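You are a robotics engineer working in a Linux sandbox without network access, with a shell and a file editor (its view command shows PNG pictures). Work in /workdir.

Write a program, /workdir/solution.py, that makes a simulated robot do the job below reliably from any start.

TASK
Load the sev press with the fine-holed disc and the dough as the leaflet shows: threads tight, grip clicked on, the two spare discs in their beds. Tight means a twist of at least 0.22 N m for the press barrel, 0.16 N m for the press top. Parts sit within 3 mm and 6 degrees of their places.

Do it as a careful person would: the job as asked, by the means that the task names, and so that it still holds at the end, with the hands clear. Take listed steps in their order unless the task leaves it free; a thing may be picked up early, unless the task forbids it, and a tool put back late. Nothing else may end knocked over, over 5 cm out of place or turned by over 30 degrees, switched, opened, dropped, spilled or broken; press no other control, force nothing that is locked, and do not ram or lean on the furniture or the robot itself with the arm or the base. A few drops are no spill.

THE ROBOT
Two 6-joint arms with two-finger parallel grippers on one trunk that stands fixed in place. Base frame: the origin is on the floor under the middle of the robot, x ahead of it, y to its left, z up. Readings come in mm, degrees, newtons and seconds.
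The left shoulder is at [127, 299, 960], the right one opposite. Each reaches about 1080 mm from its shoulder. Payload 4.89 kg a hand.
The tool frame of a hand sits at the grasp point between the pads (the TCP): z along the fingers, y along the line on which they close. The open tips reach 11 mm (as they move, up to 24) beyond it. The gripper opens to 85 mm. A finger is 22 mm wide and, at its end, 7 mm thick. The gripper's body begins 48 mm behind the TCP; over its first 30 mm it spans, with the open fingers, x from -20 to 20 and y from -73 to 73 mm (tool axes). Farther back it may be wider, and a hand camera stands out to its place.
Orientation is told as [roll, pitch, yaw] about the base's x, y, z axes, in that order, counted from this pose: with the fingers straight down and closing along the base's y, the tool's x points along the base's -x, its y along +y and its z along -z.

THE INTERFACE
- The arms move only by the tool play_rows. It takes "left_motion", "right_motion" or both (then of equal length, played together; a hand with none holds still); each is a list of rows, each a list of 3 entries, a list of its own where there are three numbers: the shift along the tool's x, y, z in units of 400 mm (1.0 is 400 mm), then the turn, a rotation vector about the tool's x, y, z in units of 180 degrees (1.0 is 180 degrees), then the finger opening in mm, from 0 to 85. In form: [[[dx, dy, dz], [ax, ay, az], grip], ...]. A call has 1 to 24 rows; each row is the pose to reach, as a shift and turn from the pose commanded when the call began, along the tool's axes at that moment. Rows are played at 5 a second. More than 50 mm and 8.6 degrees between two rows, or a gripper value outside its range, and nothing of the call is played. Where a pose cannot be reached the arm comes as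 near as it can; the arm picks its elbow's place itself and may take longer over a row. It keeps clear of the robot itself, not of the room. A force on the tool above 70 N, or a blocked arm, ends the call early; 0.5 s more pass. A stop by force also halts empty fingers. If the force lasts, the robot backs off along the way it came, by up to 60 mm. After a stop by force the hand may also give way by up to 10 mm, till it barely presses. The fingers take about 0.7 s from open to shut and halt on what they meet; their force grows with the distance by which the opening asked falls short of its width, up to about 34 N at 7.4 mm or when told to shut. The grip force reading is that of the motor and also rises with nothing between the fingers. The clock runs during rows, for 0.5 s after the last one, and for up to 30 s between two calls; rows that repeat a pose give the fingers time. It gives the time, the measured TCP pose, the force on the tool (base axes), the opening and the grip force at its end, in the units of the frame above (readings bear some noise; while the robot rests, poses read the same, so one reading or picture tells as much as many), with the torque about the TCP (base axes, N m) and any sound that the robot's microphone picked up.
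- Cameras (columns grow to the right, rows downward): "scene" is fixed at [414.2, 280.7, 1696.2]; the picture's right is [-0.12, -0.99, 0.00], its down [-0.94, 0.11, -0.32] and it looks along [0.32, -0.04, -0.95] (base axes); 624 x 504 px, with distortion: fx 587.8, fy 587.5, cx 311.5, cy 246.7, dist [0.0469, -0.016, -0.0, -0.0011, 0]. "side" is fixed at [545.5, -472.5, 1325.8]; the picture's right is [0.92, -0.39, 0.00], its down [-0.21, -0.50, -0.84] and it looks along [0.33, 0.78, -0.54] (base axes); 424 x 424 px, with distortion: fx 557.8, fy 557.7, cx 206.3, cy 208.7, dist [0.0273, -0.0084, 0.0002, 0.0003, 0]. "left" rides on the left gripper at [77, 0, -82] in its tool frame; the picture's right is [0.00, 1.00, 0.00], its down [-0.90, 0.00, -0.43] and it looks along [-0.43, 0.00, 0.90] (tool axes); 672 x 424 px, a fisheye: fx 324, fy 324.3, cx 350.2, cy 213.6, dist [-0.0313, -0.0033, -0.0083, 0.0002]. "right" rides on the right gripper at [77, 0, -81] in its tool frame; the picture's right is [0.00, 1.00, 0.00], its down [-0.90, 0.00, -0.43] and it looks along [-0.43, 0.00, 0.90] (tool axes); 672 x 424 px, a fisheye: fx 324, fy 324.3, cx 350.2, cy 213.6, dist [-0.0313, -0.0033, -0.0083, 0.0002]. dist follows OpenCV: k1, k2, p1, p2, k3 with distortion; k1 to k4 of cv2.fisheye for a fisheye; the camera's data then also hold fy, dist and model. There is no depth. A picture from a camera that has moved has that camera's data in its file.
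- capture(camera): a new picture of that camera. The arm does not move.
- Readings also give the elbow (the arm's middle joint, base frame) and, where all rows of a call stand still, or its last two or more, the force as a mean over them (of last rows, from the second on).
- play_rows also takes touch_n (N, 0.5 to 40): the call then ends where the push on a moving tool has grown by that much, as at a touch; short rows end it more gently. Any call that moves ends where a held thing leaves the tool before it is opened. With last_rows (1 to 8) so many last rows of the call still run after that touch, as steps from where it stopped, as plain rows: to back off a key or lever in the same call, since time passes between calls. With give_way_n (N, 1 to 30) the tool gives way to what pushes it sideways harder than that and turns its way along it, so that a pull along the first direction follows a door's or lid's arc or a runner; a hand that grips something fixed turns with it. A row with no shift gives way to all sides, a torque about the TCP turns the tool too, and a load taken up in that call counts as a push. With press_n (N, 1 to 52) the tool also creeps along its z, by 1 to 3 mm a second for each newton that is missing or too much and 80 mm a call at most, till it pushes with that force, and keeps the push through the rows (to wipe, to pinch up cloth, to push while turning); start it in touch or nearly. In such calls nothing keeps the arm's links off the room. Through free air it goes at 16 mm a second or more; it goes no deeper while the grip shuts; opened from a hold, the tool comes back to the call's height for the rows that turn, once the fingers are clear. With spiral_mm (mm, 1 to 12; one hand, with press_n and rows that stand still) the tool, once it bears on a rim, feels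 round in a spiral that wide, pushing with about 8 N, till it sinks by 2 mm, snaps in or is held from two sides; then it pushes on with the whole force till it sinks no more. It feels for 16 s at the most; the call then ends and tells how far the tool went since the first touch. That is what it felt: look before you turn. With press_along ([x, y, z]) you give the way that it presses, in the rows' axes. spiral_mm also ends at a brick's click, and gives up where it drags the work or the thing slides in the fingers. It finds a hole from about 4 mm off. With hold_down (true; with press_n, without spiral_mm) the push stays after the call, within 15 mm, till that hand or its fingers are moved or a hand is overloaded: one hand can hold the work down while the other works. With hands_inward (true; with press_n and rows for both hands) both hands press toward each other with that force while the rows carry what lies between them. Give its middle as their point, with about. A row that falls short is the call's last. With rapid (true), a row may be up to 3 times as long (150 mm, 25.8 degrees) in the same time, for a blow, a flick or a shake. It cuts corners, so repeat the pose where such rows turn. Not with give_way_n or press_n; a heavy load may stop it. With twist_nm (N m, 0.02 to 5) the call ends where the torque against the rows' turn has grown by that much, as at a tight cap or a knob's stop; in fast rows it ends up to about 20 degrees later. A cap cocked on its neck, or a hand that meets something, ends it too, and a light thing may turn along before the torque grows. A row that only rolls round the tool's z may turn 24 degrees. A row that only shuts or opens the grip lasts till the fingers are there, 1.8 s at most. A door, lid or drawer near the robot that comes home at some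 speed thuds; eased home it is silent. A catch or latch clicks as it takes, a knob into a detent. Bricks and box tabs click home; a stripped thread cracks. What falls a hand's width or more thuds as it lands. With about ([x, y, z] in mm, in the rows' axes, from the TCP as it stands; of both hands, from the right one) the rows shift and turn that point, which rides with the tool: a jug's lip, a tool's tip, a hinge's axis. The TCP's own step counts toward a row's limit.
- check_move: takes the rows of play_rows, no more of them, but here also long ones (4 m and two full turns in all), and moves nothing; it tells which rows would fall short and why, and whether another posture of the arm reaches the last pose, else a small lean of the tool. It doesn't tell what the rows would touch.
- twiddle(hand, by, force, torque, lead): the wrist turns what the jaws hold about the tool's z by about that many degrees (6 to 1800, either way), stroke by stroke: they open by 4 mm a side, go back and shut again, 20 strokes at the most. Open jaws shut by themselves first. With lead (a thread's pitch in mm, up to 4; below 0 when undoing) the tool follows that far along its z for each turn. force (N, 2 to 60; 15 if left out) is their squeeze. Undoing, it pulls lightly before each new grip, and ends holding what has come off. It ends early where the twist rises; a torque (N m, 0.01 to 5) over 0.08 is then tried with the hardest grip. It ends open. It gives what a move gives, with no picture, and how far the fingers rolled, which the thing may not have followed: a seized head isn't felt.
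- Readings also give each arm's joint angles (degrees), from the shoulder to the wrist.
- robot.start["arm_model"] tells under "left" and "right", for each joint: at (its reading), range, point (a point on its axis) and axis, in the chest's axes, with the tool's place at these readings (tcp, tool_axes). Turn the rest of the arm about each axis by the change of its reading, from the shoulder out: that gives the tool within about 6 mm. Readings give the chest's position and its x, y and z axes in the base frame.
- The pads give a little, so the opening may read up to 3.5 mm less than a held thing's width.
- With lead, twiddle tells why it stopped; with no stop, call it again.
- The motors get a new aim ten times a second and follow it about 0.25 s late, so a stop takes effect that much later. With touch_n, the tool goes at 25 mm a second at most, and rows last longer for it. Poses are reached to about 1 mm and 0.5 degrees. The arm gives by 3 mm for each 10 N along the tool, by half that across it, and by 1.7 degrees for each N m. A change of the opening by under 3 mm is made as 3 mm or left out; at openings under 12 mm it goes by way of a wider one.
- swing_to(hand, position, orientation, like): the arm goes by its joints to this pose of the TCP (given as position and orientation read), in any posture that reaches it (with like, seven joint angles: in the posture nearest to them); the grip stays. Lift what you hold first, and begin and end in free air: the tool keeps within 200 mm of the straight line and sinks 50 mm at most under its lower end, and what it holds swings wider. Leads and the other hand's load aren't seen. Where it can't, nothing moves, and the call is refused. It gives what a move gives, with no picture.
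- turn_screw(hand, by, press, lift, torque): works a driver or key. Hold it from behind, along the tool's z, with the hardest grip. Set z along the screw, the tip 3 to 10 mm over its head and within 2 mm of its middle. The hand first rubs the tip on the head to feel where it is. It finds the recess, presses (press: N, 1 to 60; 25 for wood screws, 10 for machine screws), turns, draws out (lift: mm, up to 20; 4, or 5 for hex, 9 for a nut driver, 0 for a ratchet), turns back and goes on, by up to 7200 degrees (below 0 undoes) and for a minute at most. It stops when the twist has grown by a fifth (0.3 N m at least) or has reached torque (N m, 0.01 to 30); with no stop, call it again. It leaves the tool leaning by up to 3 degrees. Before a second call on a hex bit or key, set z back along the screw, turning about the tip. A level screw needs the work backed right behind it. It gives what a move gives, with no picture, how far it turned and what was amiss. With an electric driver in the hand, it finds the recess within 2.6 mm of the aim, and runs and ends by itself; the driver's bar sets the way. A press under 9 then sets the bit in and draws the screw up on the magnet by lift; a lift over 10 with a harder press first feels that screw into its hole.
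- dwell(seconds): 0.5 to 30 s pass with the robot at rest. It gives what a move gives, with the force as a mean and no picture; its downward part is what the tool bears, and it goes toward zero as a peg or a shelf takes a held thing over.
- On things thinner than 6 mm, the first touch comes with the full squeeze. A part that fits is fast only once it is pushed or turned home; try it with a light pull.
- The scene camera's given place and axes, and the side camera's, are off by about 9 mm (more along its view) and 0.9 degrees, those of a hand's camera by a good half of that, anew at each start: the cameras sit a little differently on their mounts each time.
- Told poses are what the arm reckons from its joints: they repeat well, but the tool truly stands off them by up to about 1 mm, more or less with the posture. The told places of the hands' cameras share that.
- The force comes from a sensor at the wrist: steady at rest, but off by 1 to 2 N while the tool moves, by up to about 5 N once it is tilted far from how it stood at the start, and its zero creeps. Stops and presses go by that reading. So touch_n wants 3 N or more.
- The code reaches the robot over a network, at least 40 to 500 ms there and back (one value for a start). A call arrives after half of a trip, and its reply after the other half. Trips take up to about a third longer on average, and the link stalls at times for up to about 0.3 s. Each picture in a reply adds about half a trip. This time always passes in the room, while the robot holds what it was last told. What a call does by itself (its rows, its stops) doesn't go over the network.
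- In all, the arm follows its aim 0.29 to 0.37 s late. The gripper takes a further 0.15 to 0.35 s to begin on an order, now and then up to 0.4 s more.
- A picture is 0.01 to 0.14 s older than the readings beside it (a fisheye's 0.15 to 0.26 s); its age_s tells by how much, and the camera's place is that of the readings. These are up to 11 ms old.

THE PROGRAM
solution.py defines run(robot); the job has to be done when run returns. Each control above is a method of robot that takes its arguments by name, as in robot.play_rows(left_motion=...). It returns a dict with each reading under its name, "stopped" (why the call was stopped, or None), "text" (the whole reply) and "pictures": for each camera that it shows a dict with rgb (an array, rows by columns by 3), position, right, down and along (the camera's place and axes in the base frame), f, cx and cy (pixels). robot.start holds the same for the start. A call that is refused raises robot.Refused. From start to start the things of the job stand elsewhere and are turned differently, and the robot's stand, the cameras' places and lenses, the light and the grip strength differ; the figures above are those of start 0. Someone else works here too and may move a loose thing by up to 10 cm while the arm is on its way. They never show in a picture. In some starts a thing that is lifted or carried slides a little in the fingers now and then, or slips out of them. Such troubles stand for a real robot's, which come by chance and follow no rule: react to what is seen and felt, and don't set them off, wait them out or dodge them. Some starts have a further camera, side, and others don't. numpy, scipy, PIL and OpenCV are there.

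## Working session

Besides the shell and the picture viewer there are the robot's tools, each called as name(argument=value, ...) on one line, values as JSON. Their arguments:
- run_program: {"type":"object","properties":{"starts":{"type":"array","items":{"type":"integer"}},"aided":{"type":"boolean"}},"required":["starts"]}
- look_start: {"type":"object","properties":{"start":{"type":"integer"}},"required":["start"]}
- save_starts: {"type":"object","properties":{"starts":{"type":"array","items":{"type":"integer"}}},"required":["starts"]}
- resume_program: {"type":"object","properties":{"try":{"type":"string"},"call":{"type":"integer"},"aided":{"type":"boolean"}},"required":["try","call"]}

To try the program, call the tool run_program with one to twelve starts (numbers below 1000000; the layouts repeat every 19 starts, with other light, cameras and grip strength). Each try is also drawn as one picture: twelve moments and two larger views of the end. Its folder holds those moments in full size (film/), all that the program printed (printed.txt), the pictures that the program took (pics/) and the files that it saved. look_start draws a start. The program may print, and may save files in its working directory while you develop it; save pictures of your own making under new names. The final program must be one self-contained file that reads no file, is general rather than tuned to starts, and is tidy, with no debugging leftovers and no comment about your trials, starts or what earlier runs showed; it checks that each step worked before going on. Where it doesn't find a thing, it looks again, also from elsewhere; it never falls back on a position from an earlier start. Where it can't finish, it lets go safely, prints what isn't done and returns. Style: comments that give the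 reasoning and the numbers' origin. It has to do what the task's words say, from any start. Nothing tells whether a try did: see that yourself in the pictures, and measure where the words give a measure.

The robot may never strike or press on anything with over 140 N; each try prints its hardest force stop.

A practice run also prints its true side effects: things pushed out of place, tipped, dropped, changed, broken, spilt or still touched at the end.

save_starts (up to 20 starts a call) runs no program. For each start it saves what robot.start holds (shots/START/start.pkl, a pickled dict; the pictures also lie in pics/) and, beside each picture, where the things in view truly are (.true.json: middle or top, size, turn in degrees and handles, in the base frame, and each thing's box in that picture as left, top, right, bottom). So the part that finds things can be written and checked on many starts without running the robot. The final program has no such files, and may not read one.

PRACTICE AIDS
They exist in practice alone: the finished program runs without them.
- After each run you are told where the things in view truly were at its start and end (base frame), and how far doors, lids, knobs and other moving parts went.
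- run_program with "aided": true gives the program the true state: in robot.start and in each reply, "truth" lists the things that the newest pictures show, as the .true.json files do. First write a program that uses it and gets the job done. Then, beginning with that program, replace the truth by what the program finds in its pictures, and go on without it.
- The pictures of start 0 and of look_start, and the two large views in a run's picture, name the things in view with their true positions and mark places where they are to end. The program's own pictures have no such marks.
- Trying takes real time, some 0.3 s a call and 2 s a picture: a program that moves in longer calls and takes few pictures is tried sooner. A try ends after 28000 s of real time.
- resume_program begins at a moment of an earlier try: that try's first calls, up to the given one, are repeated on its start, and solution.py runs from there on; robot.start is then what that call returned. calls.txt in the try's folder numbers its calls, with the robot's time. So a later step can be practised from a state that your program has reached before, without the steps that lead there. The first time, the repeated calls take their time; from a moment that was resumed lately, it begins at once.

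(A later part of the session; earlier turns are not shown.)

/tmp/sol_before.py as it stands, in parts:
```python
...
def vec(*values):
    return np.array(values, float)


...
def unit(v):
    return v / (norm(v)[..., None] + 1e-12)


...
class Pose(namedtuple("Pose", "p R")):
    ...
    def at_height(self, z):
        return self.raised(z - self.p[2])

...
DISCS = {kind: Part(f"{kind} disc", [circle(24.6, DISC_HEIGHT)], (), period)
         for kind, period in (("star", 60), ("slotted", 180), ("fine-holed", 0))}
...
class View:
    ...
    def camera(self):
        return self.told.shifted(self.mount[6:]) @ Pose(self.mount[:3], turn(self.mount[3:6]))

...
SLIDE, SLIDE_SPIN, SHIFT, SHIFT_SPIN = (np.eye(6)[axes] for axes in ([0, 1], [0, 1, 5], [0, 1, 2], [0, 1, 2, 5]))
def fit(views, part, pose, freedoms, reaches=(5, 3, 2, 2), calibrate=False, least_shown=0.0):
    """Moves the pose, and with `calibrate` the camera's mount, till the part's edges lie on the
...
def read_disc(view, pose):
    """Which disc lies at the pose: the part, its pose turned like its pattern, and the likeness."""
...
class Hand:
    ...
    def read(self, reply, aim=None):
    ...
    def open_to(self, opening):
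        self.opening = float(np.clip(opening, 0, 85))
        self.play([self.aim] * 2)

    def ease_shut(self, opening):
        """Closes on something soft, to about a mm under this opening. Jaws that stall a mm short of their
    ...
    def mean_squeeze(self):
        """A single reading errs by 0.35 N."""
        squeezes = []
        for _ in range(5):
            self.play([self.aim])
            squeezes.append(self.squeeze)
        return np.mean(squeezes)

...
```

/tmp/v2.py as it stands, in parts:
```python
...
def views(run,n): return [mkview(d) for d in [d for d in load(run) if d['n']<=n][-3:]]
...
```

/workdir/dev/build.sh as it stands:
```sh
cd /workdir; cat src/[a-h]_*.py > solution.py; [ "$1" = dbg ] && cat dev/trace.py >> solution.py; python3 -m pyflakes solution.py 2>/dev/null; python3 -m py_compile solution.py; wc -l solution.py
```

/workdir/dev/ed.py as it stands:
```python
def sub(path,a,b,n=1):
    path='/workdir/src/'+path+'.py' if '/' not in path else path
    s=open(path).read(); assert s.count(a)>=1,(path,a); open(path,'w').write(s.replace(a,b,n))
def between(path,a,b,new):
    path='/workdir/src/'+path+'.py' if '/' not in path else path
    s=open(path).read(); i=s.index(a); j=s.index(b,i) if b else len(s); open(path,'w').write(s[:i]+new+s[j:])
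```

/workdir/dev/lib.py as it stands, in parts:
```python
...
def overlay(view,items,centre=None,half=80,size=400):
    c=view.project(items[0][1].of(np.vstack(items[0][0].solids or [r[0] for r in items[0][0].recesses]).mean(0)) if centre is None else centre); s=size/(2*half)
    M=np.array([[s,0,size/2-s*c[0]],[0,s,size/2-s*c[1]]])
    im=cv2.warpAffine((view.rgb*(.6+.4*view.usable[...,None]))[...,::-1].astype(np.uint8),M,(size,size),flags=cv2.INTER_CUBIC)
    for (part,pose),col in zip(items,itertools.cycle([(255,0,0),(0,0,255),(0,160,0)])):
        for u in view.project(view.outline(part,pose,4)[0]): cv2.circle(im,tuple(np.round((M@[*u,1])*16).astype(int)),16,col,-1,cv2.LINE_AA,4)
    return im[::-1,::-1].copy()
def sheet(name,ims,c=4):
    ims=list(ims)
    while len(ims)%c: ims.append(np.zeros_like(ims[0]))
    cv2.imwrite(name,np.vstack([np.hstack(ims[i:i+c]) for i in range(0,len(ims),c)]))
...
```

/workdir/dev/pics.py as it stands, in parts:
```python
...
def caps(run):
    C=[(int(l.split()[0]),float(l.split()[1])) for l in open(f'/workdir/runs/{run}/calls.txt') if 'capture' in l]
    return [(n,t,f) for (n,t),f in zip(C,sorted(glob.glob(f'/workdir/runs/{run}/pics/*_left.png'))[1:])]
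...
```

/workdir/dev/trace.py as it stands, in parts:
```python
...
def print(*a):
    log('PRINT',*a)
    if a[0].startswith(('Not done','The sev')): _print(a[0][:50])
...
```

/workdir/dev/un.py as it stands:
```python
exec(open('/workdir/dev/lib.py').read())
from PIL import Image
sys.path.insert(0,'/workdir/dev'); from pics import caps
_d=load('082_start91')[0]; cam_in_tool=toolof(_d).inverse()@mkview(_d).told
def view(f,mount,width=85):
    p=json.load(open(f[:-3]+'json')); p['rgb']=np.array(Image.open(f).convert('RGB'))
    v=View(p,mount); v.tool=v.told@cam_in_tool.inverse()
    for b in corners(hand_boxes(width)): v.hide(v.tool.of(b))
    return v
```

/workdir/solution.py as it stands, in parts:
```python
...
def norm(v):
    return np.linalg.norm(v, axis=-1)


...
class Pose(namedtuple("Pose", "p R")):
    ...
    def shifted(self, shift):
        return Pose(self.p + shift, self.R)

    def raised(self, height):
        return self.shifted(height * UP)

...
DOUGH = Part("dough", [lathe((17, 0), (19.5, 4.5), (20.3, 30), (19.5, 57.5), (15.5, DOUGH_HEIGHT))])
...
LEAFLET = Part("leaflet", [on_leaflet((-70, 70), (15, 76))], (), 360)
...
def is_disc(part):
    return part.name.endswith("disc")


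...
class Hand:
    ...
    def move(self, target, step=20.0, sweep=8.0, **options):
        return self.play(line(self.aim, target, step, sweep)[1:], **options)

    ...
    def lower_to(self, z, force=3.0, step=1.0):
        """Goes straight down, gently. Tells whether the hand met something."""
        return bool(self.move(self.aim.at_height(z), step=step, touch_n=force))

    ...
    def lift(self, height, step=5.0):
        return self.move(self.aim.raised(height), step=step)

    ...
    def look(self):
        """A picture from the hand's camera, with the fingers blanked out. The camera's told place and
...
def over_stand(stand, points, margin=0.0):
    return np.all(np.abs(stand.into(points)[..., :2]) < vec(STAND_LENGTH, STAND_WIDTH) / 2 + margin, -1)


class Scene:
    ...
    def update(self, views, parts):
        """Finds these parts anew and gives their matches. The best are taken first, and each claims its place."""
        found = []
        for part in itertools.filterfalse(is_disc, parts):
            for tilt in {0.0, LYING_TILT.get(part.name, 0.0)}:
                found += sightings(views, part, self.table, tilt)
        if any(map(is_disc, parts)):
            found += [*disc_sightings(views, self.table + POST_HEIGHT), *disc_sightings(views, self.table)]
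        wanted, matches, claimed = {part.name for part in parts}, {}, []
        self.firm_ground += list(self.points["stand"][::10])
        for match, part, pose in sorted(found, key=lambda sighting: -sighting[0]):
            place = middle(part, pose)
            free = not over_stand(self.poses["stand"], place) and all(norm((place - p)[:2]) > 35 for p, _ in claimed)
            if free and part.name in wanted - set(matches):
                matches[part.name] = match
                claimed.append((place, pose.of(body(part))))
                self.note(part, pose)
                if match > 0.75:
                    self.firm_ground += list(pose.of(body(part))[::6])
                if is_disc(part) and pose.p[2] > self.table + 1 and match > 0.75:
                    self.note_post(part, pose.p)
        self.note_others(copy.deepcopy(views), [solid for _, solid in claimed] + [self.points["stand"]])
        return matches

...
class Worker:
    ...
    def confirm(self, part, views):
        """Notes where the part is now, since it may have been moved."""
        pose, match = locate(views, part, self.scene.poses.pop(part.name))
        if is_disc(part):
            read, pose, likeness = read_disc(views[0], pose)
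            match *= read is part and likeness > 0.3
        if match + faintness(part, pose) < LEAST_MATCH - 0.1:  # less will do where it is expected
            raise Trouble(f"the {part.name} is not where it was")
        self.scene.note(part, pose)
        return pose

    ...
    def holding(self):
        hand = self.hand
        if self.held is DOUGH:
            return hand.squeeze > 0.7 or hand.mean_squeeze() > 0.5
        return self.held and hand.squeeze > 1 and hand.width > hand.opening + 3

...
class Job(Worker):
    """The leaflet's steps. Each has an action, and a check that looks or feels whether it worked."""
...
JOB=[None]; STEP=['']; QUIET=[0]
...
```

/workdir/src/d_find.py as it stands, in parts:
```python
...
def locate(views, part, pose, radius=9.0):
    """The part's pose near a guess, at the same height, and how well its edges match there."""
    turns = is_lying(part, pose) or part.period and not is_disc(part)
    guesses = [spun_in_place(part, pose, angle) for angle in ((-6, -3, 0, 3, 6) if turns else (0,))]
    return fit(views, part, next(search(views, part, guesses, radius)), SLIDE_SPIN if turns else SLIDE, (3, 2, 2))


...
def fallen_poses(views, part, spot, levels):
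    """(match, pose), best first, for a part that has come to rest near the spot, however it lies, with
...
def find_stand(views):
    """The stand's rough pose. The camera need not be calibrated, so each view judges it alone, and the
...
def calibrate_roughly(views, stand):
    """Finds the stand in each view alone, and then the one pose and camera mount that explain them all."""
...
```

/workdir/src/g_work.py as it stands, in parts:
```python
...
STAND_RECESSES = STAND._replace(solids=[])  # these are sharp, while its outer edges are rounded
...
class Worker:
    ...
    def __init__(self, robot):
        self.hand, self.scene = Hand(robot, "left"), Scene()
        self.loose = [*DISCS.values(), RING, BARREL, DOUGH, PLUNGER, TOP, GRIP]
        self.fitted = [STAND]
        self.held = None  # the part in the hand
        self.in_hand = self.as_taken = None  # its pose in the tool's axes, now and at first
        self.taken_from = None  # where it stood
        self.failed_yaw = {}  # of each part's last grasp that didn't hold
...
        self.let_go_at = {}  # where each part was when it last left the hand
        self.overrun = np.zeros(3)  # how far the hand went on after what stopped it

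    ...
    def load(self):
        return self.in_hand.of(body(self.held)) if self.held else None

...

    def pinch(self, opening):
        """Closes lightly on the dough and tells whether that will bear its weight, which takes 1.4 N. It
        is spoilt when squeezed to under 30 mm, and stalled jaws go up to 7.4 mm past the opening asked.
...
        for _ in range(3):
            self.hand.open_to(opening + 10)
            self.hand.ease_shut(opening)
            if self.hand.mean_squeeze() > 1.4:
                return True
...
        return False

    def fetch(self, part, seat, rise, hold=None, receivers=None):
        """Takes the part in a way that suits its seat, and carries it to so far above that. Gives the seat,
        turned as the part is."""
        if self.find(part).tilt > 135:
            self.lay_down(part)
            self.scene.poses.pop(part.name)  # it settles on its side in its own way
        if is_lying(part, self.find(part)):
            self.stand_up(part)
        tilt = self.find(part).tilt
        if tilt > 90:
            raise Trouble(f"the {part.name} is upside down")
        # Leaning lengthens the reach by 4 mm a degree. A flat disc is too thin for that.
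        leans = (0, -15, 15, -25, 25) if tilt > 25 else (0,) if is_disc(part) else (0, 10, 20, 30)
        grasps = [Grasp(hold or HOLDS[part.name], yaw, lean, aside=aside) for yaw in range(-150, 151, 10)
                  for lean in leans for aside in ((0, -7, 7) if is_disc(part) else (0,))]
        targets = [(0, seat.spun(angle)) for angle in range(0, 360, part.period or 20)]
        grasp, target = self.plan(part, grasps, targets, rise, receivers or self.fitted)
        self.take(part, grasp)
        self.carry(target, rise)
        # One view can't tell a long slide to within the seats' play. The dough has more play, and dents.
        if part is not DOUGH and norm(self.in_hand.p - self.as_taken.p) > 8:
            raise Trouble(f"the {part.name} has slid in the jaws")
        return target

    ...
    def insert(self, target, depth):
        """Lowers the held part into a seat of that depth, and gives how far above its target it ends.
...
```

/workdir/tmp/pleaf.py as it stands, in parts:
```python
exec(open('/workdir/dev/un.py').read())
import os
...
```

resume_program(try="099_start167", call=411, aided=true)

```text
start 167: the program ran to its end; ended at 898 s after 53 calls; force stops 0; side effects: none; picture: runs/101_start167/film.png
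truly, at the start (base frame, mm): sev press stand middle [857.0, 229.0, 754.0], turned -94.0 degrees; six-sided ring middle [697.0, 379.0, 749.0], turned -63.0 degrees; fine-holed disc middle [747.0, 173.0, 761.0], turned -90.0 degrees; potato dough roll middle [987.0, 20.0, 770.0], turned 157.0 degrees; plunger middle [973.0, 351.0, 795.0], turned 99.0 degrees; star disc middle [747.0, 95.0, 761.0], turned -90.0 degrees; slotted disc middle [747.0, 251.0, 761.0], turned -90.0 degrees; press barrel middle [948.0, 445.0, 765.0], turned -44.0 degrees; press top middle [795.0, 399.0, 753.0], turned -22.0 degrees; wooden palm grip middle [687.0, -14.0, 759.0], turned 103.0 degrees; disc board middle [747.0, 173.0, 750.0], turned -90.0 degrees; folded blue t-shirt middle [875.0, -178.0, 771.0], turned -89.0 degrees; folded blue t-shirt middle [873.0, -175.0, 750.0], turned -91.0 degrees
truly, at the end (base frame, mm): sev press stand middle [857.0, 229.0, 754.0], turned -94.0 degrees; six-sided ring middle [861.0, 290.0, 770.0], turned -38.0 degrees; fine-holed disc middle [861.0, 290.0, 766.0], turned -100.0 degrees; potato dough roll middle [987.0, 19.0, 770.0], turned 160.0 degrees; plunger middle [973.0, 351.0, 795.0], turned 99.0 degrees; star disc middle [857.0, 223.0, 765.0], turned -94.0 degrees; slotted disc middle [852.0, 160.0, 765.0], turned -94.0 degrees; press barrel middle [861.0, 290.0, 820.0], turned 34.0 degrees; press top middle [794.0, 398.0, 753.0], turned -20.0 degrees; wooden palm grip middle [687.0, -14.0, 759.0], turned 103.0 degrees; steel saucer middle [907.0, 50.0, 745.0], turned 180.0 degrees; folded blue t-shirt middle [875.0, -178.0, 771.0], turned -89.0 degrees; orange t-shirt middle [1114.0, -161.0, 773.0], its own corners (two of the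 hem, then the upper outer ends) [[1035.0, -168.0, 741.0], [1107.0, -157.0, 741.0], [1165.0, -260.0, 741.0], [1060.0, -85.0, 741.0]], the middle of its top edge [1199.0, -184.0, 745.0], 20% lying open; folded blue t-shirt middle [873.0, -175.0, 750.0], turned -91.0 degrees; sev press leaflet middle [1128.0, 258.0, 873.0], turned -91.0 degrees; disc board middle [747.0, 173.0, 750.0], turned -90.0 degrees
<[979.7  22.5 797. ] y-20.2 t150.0> 60.0
37.4 w 37.2 37.6 squeeze 0.50 None
37.4 w 36.0 36.0 squeeze 0.84 None
36.4 w 35.2 35.2 squeeze 1.06 None
36.4 w 37.6 37.6 squeeze 0.28 None
35.4 w 34.4 34.4 squeeze 1.56 None
35.4 w 34.0 34.0 squeeze 1.82 None
34.4 w 33.2 33.2 squeeze 2.80 None
```

```bash
cd /workdir && cat tmp/pleaf.txt; grep -n "LEAFLET" src/d_find.py; python3 - <<'E'
import sys; sys.path.insert(0,'/workdir/dev')
from ed import *
s=open('/workdir/src/g_work.py').read()
if 'weak_pinches' not in s:
    between('g_work','    def pinch(self, opening):','    def fetch(','''    def pinch(self, opening):
        """Closes lightly on the dough and tells whether that will bear its weight, which takes 1.4 N. It
        is spoilt when squeezed to under 30 mm, and stalled jaws go up to 7.4 mm past the opening asked.
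        So they close farther, a mm at a time, only when grasps from two sides have been too weak."""
        opening -= np.clip(self.weak_pinches - 1, 0, 3)
        for _ in range(3):
            self.hand.open_to(opening + 10)
            self.hand.ease_shut(opening)
            if self.hand.mean_squeeze() > 1.4:
                return True
        self.weak_pinches += 1
        return False

''')
    sub('g_work','''        self.let_go_at = {}''','''        self.weak_pinches = 0
        self.let_go_at = {}''')
E
grep -n weak_pinches src/g_work.py
cat runs/099_start165/printed.txt
```

```text
097_start149 [(0.8, [939.0, 54.0], -96), (0.79, [939.0, 54.0], -96)]
097_start150 [(0.83, [1022.0, 148.0], -92), (0.82, [1022.0, 148.0], -92), (0.68, [1021.0, 132.0], -92), (0.63, [676.0, 448.0], -90)]
097_start151 [(0.88, [1075.0, 87.0], -89), (0.88, [1075.0, 87.0], -89), (0.65, [1075.0, 66.0], -89)]
097_start152 [(0.78, [961.0, 118.0], -91), (0.78, [961.0, 118.0], -91), (0.65, [961.0, 102.0], -91), (0.64, [962.0, 126.0], -91)]
097_start153 [(0.84, [974.0, 164.0], -90), (0.84, [974.0, 164.0], -90), (0.72, [974.0, 148.0], -90), (0.69, [659.0, 170.0], -90)]
097_start154 [(0.82, [984.0, 113.0], -90), (0.82, [984.0, 113.0], -90), (0.71, [984.0, 97.0], -90), (0.68, [984.0, 122.0], -90)]
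097_start155 [(0.77, [965.0, 99.0], -90), (0.77, [965.0, 99.0], -90), (0.65, [965.0, 91.0], -90)]
097_start156 [(0.78, [975.0, 84.0], -90), (0.78, [975.0, 84.0], -90), (0.65, [975.0, 68.0], -90), (0.64, [975.0, 93.0], -90)]
097_start157 [(0.87, [1019.0, 110.0], -92), (0.87, [1019.0, 110.0], -92), (0.75, [1018.0, 94.0], -92)]
097_start158 [(0.83, [984.0, 89.0], -90), (0.83, [984.0, 89.0], -90), (0.7, [984.0, 73.0], -90), (0.68, [984.0, 97.0], -90)]
097_start159 [(0.78, [976.0, 159.0], -91), (0.77, [976.0, 159.0], -91), (0.62, [664.0, 196.0], -87)]
097_start160 [(0.82, [974.0, 112.0], -90), (0.82, [974.0, 112.0], -90), (0.71, [974.0, 97.0], -90)]
099_start161 [(0.71, [972.0, 110.0], -90), (0.71, [972.0, 110.0], -90)]
099_start162 [(0.68, [942.0, 95.0], -89), (0.65, [942.0, 95.0], -89)]
099_start163 [(0.79, [1031.0, 91.0], -90), (0.78, [1031.0, 91.0], -90), (0.65, [1031.0, 75.0], -90), (0.64, [1031.0, 99.0], -90)]
099_start164 [(0.81, [964.0, 109.0], -88), (0.8, [964.0, 109.0], -88)]
099_start165 [(0.71, [974.0, 165.0], -90), (0.7, [974.0, 165.0], -90)]
099_start166 [(0.74, [983.0, 88.0], -89), (0.73, [983.0, 88.0], -89), (0.63, [983.0, 97.0], -89)]
099_start167 [(0.82, [1030.0, 133.0], -91), (0.82, [1030.0, 133.0], -91), (0.69, [1029.0, 117.0], -90)]
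099_start168 [(0.83, [939.0, 54.0], -96), (0.83, [939.0, 54.0], -96)]
099_start169 [(0.82, [1024.0, 149.0], -91), (0.82, [1024.0, 149.0], -91), (0.68, [1024.0, 133.0], -91), (0.63, [679.0, 479.0], -90), (0.63, [679.0, 448.0], -90)]
099_start170 [(0.9, [1075.0, 88.0], -89), (0.9, [1075.0, 88.0], -89)]
099_start171 [(0.85, [959.0, 117.0], -91), (0.85, [959.0, 117.0], -91), (0.73, [959.0, 101.0], -91)]
099_start173 [(0.87, [983.0, 112.0], -90), (0.87, [983.0, 112.0], -90), (0.73, [983.0, 97.0], -90), (0.72, [983.0, 120.0], -90)]
218:    if part is LEAFLET:  # it is put up to be read from the robot's side, so it leans back from there
221:        pose, match = locate(views, part, guess, 22 if part is LEAFLET else 9)  # a slope's footprint is vague
67:        self.weak_pinches = 0
297:        opening -= np.clip(self.weak_pinches - 1, 0, 3)
303:        self.weak_pinches += 1
slotted disc into its bed: there is no room to take the slotted disc
slotted disc into its bed: the slotted disc cannot be freed
slotted disc into its bed: the slotted disc is not in its place
slotted disc into its bed: there is no room to take the slotted disc
slotted disc into its bed: the slotted disc is not in its place
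slotted disc into its bed: there is no room to take the slotted disc
slotted disc into its bed: the slotted disc is not in its place
slotted disc into its bed: the slotted disc is not where it was
slotted disc into its bed: the slotted disc is not in its place
slotted disc into its bed: the slotted disc is not where it was
slotted disc into its bed: the slotted disc is not in its place
slotted disc into its bed: the slotted disc is not where it was
slotted disc into its bed: the slotted disc is not in its place
slotted disc into its bed: the slotted disc is not where it was
slotted disc into its bed: the slotted disc is not in its place
slotted disc into its bed: the slotted disc is not where it was
slotted disc into its bed: the slotted disc is not in its place
Not done: slotted disc into its bed; ring into the stand; fine-holed disc into the ring; barrel into the ring; barrel screwed tight; dough into the barrel; plunger into the barrel; plunger down onto the dough; top over the rod; top screwed tight; grip onto the rod; grip clicked on; stand back in its place
```

```bash
cd /workdir && python3 - <<'E'
import glob,json,re
for r in sorted(glob.glob('/workdir/shots/*/pics/*scene.true.json'))[:60]:
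    T={t['name']:t for t in json.load(open(r))} if isinstance(json.load(open(r)),list) else None
    if T is None: print(r, list(json.load(open(r)))[:5]); break
    s=T.get('sev press stand'); l=T.get('sev press leaflet')
    print(r.split('/')[3], s and s.get('centre',s.get('middle')), l and l.get('centre',l.get('middle')), l and l.get('yaw'))
E
cat dev/pics.py; sed -n 150,215p runs/099_start165/calls.txt | grep capture
```

```text
/workdir/shots/0/pics/000_scene.true.json ['time_s', 'things']
# lists the captures of an untraced run: call, time, file, camera place
import glob,json,sys,os
def caps(run):
    C=[(int(l.split()[0]),float(l.split()[1])) for l in open(f'/workdir/runs/{run}/calls.txt') if 'capture' in l]
    return [(n,t,f) for (n,t),f in zip(C,sorted(glob.glob(f'/workdir/runs/{run}/pics/*_left.png'))[1:])]
if __name__=='__main__':
    for n,t,f in caps(sys.argv[1]):
        if int(sys.argv[2])<=n<=int(sys.argv[3]): print(n,[round(x) for x in json.load(open(f[:-3]+'json'))['position']],end='; ')
159 417.0 s capture
169 442.3 s capture
172 448.0 s capture
175 452.9 s capture
178 458.4 s capture
182 479.1 s capture
185 484.8 s capture
189 493.5 s capture
192 503.1 s capture
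196 514.4 s capture
206 539.2 s capture
209 544.9 s capture
212 549.8 s capture
215 555.2 s capture
```

```bash
cd /workdir && python3 - <<'E'
import glob,json,re
for r in sorted(glob.glob('/workdir/shots/*/pics/*scene.true.json'))[:60]:
    T={t['name']:t for t in json.load(open(r))['things']}
    s=T.get('sev press stand'); l=T.get('sev press leaflet')
    g=lambda t: t and (t.get('centre') or t.get('middle') or t)
    print(r.split('/')[3], g(s), g(l))
E
python3 dev/pics.py 099_start165 100 260
cat > tmp/q165.py <<'E'
exec(open('/workdir/dev/un.py').read())
C={n:f for n,t,f in caps('099_start165')}
ims=[cv2.resize(cv2.imread(C[n])[::-1,::-1],None,fx=.75,fy=.75) for n in sorted(C) if 178<=n<=235][:12]
sheet('tmp/a.png',ims,3)
print([n for n in sorted(C) if 178<=n<=235])
E
python3 tmp/q165.py
```

```text
0 [847.0, 229.0, 754.0] None
1 [831.0, 295.0, 754.0] None
10 [824.0, 243.0, 754.0] None
11 [899.0, 276.0, 754.0] None
12 [881.0, 284.0, 754.0] None
13 [830.0, 294.0, 754.0] None
14 [851.0, 235.0, 754.0] None
15 [857.0, 229.0, 754.0] None
16 [801.0, 234.0, 754.0] None
17 [850.0, 221.0, 754.0] None
18 [891.0, 242.0, 754.0] None
2 [831.0, 284.0, 754.0] None
3 [834.0, 268.0, 754.0] None
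4 [853.0, 237.0, 754.0] None
5 [864.0, 233.0, 754.0] None
6 [869.0, 241.0, 754.0] None
7 [894.0, 318.0, 754.0] None
8 [812.0, 225.0, 754.0] None
9 [808.0, 229.0, 754.0] None
103 [619, 254, 906]; 106 [681, 329, 906]; 109 [682, 179, 906]; 119 [769, 229, 1079]; 129 [624, 400, 1120]; 132 [624, 101, 1120]; 135 [781, 130, 1106]; 138 [797, 401, 1112]; 142 [602, 253, 923]; 145 [665, 329, 922]; 149 [665, 178, 923]; 159 [769, 228, 1079]; 169 [624, 400, 1120]; 172 [625, 100, 1121]; 175 [782, 131, 1106]; 178 [797, 401, 1113]; 182 [596, 256, 923]; 185 [659, 333, 922]; 189 [660, 181, 922]; 192 [724, 215, 897]; 196 [769, 228, 1079]; 206 [625, 402, 1120]; 209 [624, 102, 1120]; 212 [782, 132, 1105]; 215 [797, 402, 1112]; 219 [596, 256, 922]; 222 [659, 332, 922]; 225 [659, 181, 923]; 228 [725, 214, 896]; 232 [769, 229, 1079]; 242 [624, 401, 1120]; 245 [624, 101, 1120]; 248 [782, 131, 1105]; 251 [797, 401, 1112]; 255 [596, 256, 922]; 258 [659, 332, 922]; [178, 182, 185, 189, 192, 196, 206, 209, 212, 215, 219, 222, 225, 228, 232]
```

View /workdir/tmp/a.png

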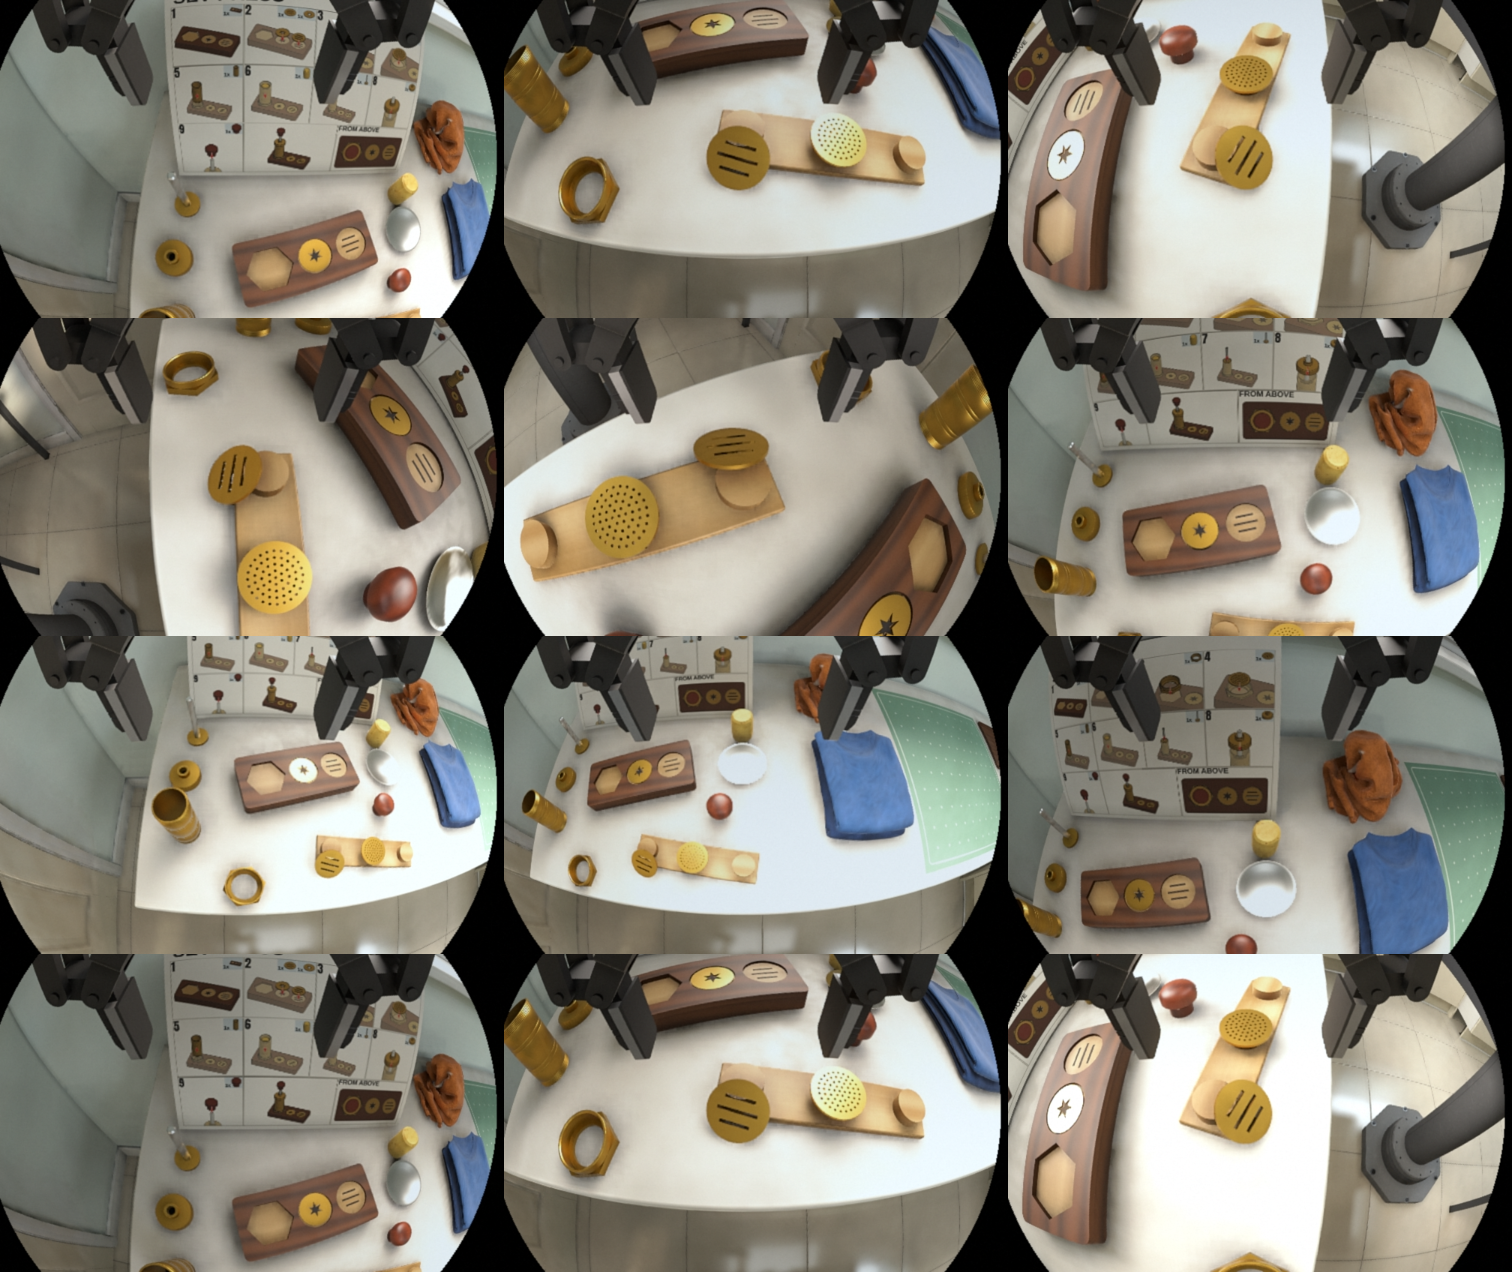

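```bash
cd /workdir && cat > tmp/q165.py <<'E'
exec(open('/workdir/dev/un.py').read())
run='099_start165'
D=load('100_start165'); off=D[6]['mount'][6:]
C=caps(run); mount=np.zeros(9); mount[6:]=off
vs=[view(f,mount) for n,t,f in C[:10]]
stand,m=calibrate_roughly(vs[:7],find_stand(vs[:4]))
stand,m=fit(vs,STAND_RECESSES,stand.at_height(740),SLIDE_SPIN,(8,6,4,3,2,2),True)
F={n:f for n,t,f in C}
close=[view(F[n],mount) for n in (182,185,189)]
disc=DISCS['slotted']
c=fallen_poses(close,disc,vec(672,256,760),list(740+vec(0,10,20,28)))
for m,p in c[:3]: print(m,p.p,p.tilt,p.heading)
pose=c[0][1]
print([(r and r.name,round(l,2)) for r,_,l in (read_disc(v,pose) for v in close)])
pose=max((read_disc(v,pose) for v in close),key=lambda g:g[2])[1]
v=view(F[192],mount)
p2,m=locate([v],disc,pose); print(m,p2.p-pose.p, 'cos',unit(v.camera.p-pose.p)@pose.R[:,2])
r,_,l=read_disc(v,p2); print(r and r.name,l)
r,_,l=read_disc(v,pose); print(r and r.name,l)
sheet('tmp/a.png',[overlay(v,[(disc,pose),(disc,p2)],half=70,size=500),overlay(close[0],[(disc,pose)],half=70,size=500)],2)
E
python3 tmp/q165.py
```

```text
0.8803921568627451 [671.36 256.5  753.98] 31.416164948380086 163.56425146625938
0.8771241830065359 [671.36 256.51 753.96] 31.449452046806016 163.50639578338235
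0.8739413680781759 [671.38 256.51 753.94] 31.444428922523993 163.5508329137177
[('slotted disc', np.float64(0.86)), ('slotted disc', np.float64(0.67)), ('slotted disc', np.float64(0.51))]
0.9607843137254902 [-0.01 -0.08  0.  ] cos 0.551909401477955
star disc 0.3216453579766947
star disc 0.3201369973207254
```

View /workdir/tmp/a.png

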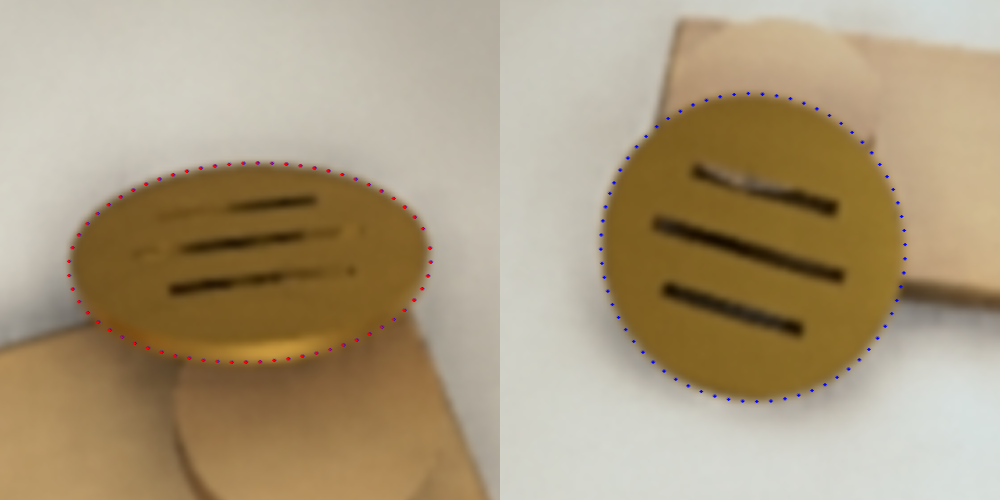

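```bash
cd /workdir && python3 - <<'E'
import sys; sys.path.insert(0,'/workdir/dev')
from ed import *
sub('g_work','''        if is_disc(part):
            read, pose, likeness = read_disc(views[0], pose)''','''        if is_disc(part) and pose.tilt < 10:  # a leaning one has been read from three sides; this one may be bad
            read, pose, likeness = read_disc(views[0], pose)''')
sub('f_scene','''        wanted, matches, claimed = {part.name for part in parts}, {}, []
''','''        wanted, matches, claimed, stand = {part.name for part in parts}, {}, [], self.poses["stand"]
''')
sub('f_scene','''            free = not over_stand(self.poses["stand"], place) and all(norm((place - p)[:2]) > 35 for p, _ in claimed)
''','''            free = not over_stand(stand, place) and all(norm((place - p)[:2]) > 35 for p, _ in claimed)
            free &= part is not LEAFLET or place[0] > stand.p[0]  # it stands behind the work
''')
sub('g_work',"# a leaning one has been read from three sides; this one may be bad","# a leaning one was read from three sides, and may face away")
E
sh dev/build.sh; awk 'length>120' solution.py; cp -r src old/src14; diff -r old/src13 old/src14
```

```text
1918 solution.py
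diff -r old/src13/d_find.py old/src14/d_find.py
217c217,220
<     for guess in likely_places(views, part, resting(part, z, tilt), 14):
---
>     poses = resting(part, z, tilt)
>     if part is LEAFLET:  # it is put up to be read from the robot's side, so it leans back from there
>         poses = [pose for pose in poses if pose.R[0, 1] > 0.7]
>     for guess in likely_places(views, part, poses, 14):
diff -r old/src13/f_scene.py old/src14/f_scene.py
116c116
<         wanted, matches, claimed = {part.name for part in parts}, {}, []
---
>         wanted, matches, claimed, stand = {part.name for part in parts}, {}, [], self.poses["stand"]
120c120,121
<             free = not over_stand(self.poses["stand"], place) and all(norm((place - p)[:2]) > 35 for p, _ in claimed)
---
>             free = not over_stand(stand, place) and all(norm((place - p)[:2]) > 35 for p, _ in claimed)
>             free &= part is not LEAFLET or place[0] > stand.p[0]  # it stands behind the work
diff -r old/src13/g_work.py old/src14/g_work.py
66a67
>         self.weak_pinches = 0
248c249
<         if is_disc(part):
---
>         if is_disc(part) and pose.tilt < 10:  # a leaning one was read from three sides, and may face away
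294c295,297
<         is spoilt when squeezed to under 30 mm, and stalled jaws go up to 7.4 mm past the opening asked."""
---
>         is spoilt when squeezed to under 30 mm, and stalled jaws go up to 7.4 mm past the opening asked.
>         So they close farther, a mm at a time, only when grasps from two sides have been too weak."""
>         opening -= np.clip(self.weak_pinches - 1, 0, 3)
299a303
>         self.weak_pinches += 1
```

```bash
cd /workdir && cat > dev/x167.py <<'E'
def _run(robot):
    job=Job(robot); JOB[0]=job
    hand=job.hand
    for k in range(6):
        ok=job.pinch(37.4)
        _print(k,ok,hand.width,hand.squeeze)
        if ok: break
        hand.open_to(59.4)
    job.held=DOUGH
    start=hand.aim
    hand.lift(12)
    hand.move(start.raised(150).shifted(vec(-100,100,0)))
    _print('holding',job.holding(),hand.width,hand.mean_squeeze())
    hand.look(); _print([ (t['centre'],t['tilt']) for n,t in robot.D[-1]['truth'].items() if 'dough' in n])
    hand.move(start.raised(30)); hand.move(start.raised(7),step=5); hand.lower_to(start.p[2]-2)
    hand.open_to(60)
    hand.lift(60)
    hand.look()
E
sh dev/build.sh dbg; cat dev/x167.py >> solution.py
```

```text
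1992 solution.py
```

resume_program(try="099_start167", call=411, aided=true)

```text
start 167: the program ran to its end; ended at 942 s after 89 calls; force stops 0; side effects: none; picture: runs/102_start167/film.png
truly, at the start (base frame, mm): sev press stand middle [857.0, 229.0, 754.0], turned -94.0 degrees; six-sided ring middle [697.0, 379.0, 749.0], turned -63.0 degrees; fine-holed disc middle [747.0, 173.0, 761.0], turned -90.0 degrees; potato dough roll middle [987.0, 20.0, 770.0], turned 157.0 degrees; plunger middle [973.0, 351.0, 795.0], turned 99.0 degrees; star disc middle [747.0, 95.0, 761.0], turned -90.0 degrees; slotted disc middle [747.0, 251.0, 761.0], turned -90.0 degrees; press barrel middle [948.0, 445.0, 765.0], turned -44.0 degrees; press top middle [795.0, 399.0, 753.0], turned -22.0 degrees; wooden palm grip middle [687.0, -14.0, 759.0], turned 103.0 degrees; disc board middle [747.0, 173.0, 750.0], turned -90.0 degrees; folded blue t-shirt middle [875.0, -178.0, 771.0], turned -89.0 degrees; folded blue t-shirt middle [873.0, -175.0, 750.0], turned -91.0 degrees
truly, at the end (base frame, mm): sev press stand middle [857.0, 229.0, 754.0], turned -94.0 degrees; six-sided ring middle [861.0, 290.0, 770.0], turned -38.0 degrees; fine-holed disc middle [861.0, 290.0, 766.0], turned -100.0 degrees; potato dough roll middle [987.0, 19.0, 770.0], turned 160.0 degrees; plunger middle [973.0, 351.0, 795.0], turned 99.0 degrees; star disc middle [857.0, 223.0, 765.0], turned -94.0 degrees; slotted disc middle [852.0, 160.0, 765.0], turned -94.0 degrees; press barrel middle [861.0, 290.0, 820.0], turned 34.0 degrees; press top middle [794.0, 398.0, 753.0], turned -20.0 degrees; wooden palm grip middle [687.0, -14.0, 759.0], turned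 103.0 degrees; steel saucer middle [907.0, 50.0, 745.0], turned 180.0 degrees; folded blue t-shirt middle [875.0, -178.0, 771.0], turned -89.0 degrees; orange t-shirt middle [1114.0, -161.0, 773.0], its own corners (two of the hem, then the upper outer ends) [[1035.0, -168.0, 741.0], [1107.0, -157.0, 741.0], [1165.0, -260.0, 741.0], [1060.0, -85.0, 741.0]], the middle of its top edge [1199.0, -184.0, 745.0], 20% lying open; folded blue t-shirt middle [873.0, -175.0, 750.0], turned -91.0 degrees; sev press leaflet middle [1128.0, 258.0, 873.0], turned -91.0 degrees; disc board middle [747.0, 173.0, 750.0], turned -90.0 degrees
0 False 36.0 1.4
1 False 36.0 1.4
2 False 35.2 0.8
3 True 34.0 2.4
holding True 34.0 1.7799999999999998
[([888.0, 119.0, 920.0], 0)]
```

```bash
cd /workdir && sh dev/build.sh; tail -5 solution.py
```

```text
1918 solution.py
    while steps and job.attempt(steps[0]):
        steps.pop(0)
    with contextlib.suppress(Trouble):
        job.travel(Pose(vec(600, 400, job.scene.table + 300), tool_axes(0)))
    print("Not done: " + "; ".join(step.name for step in steps) if steps else "The sev press is loaded.")
```

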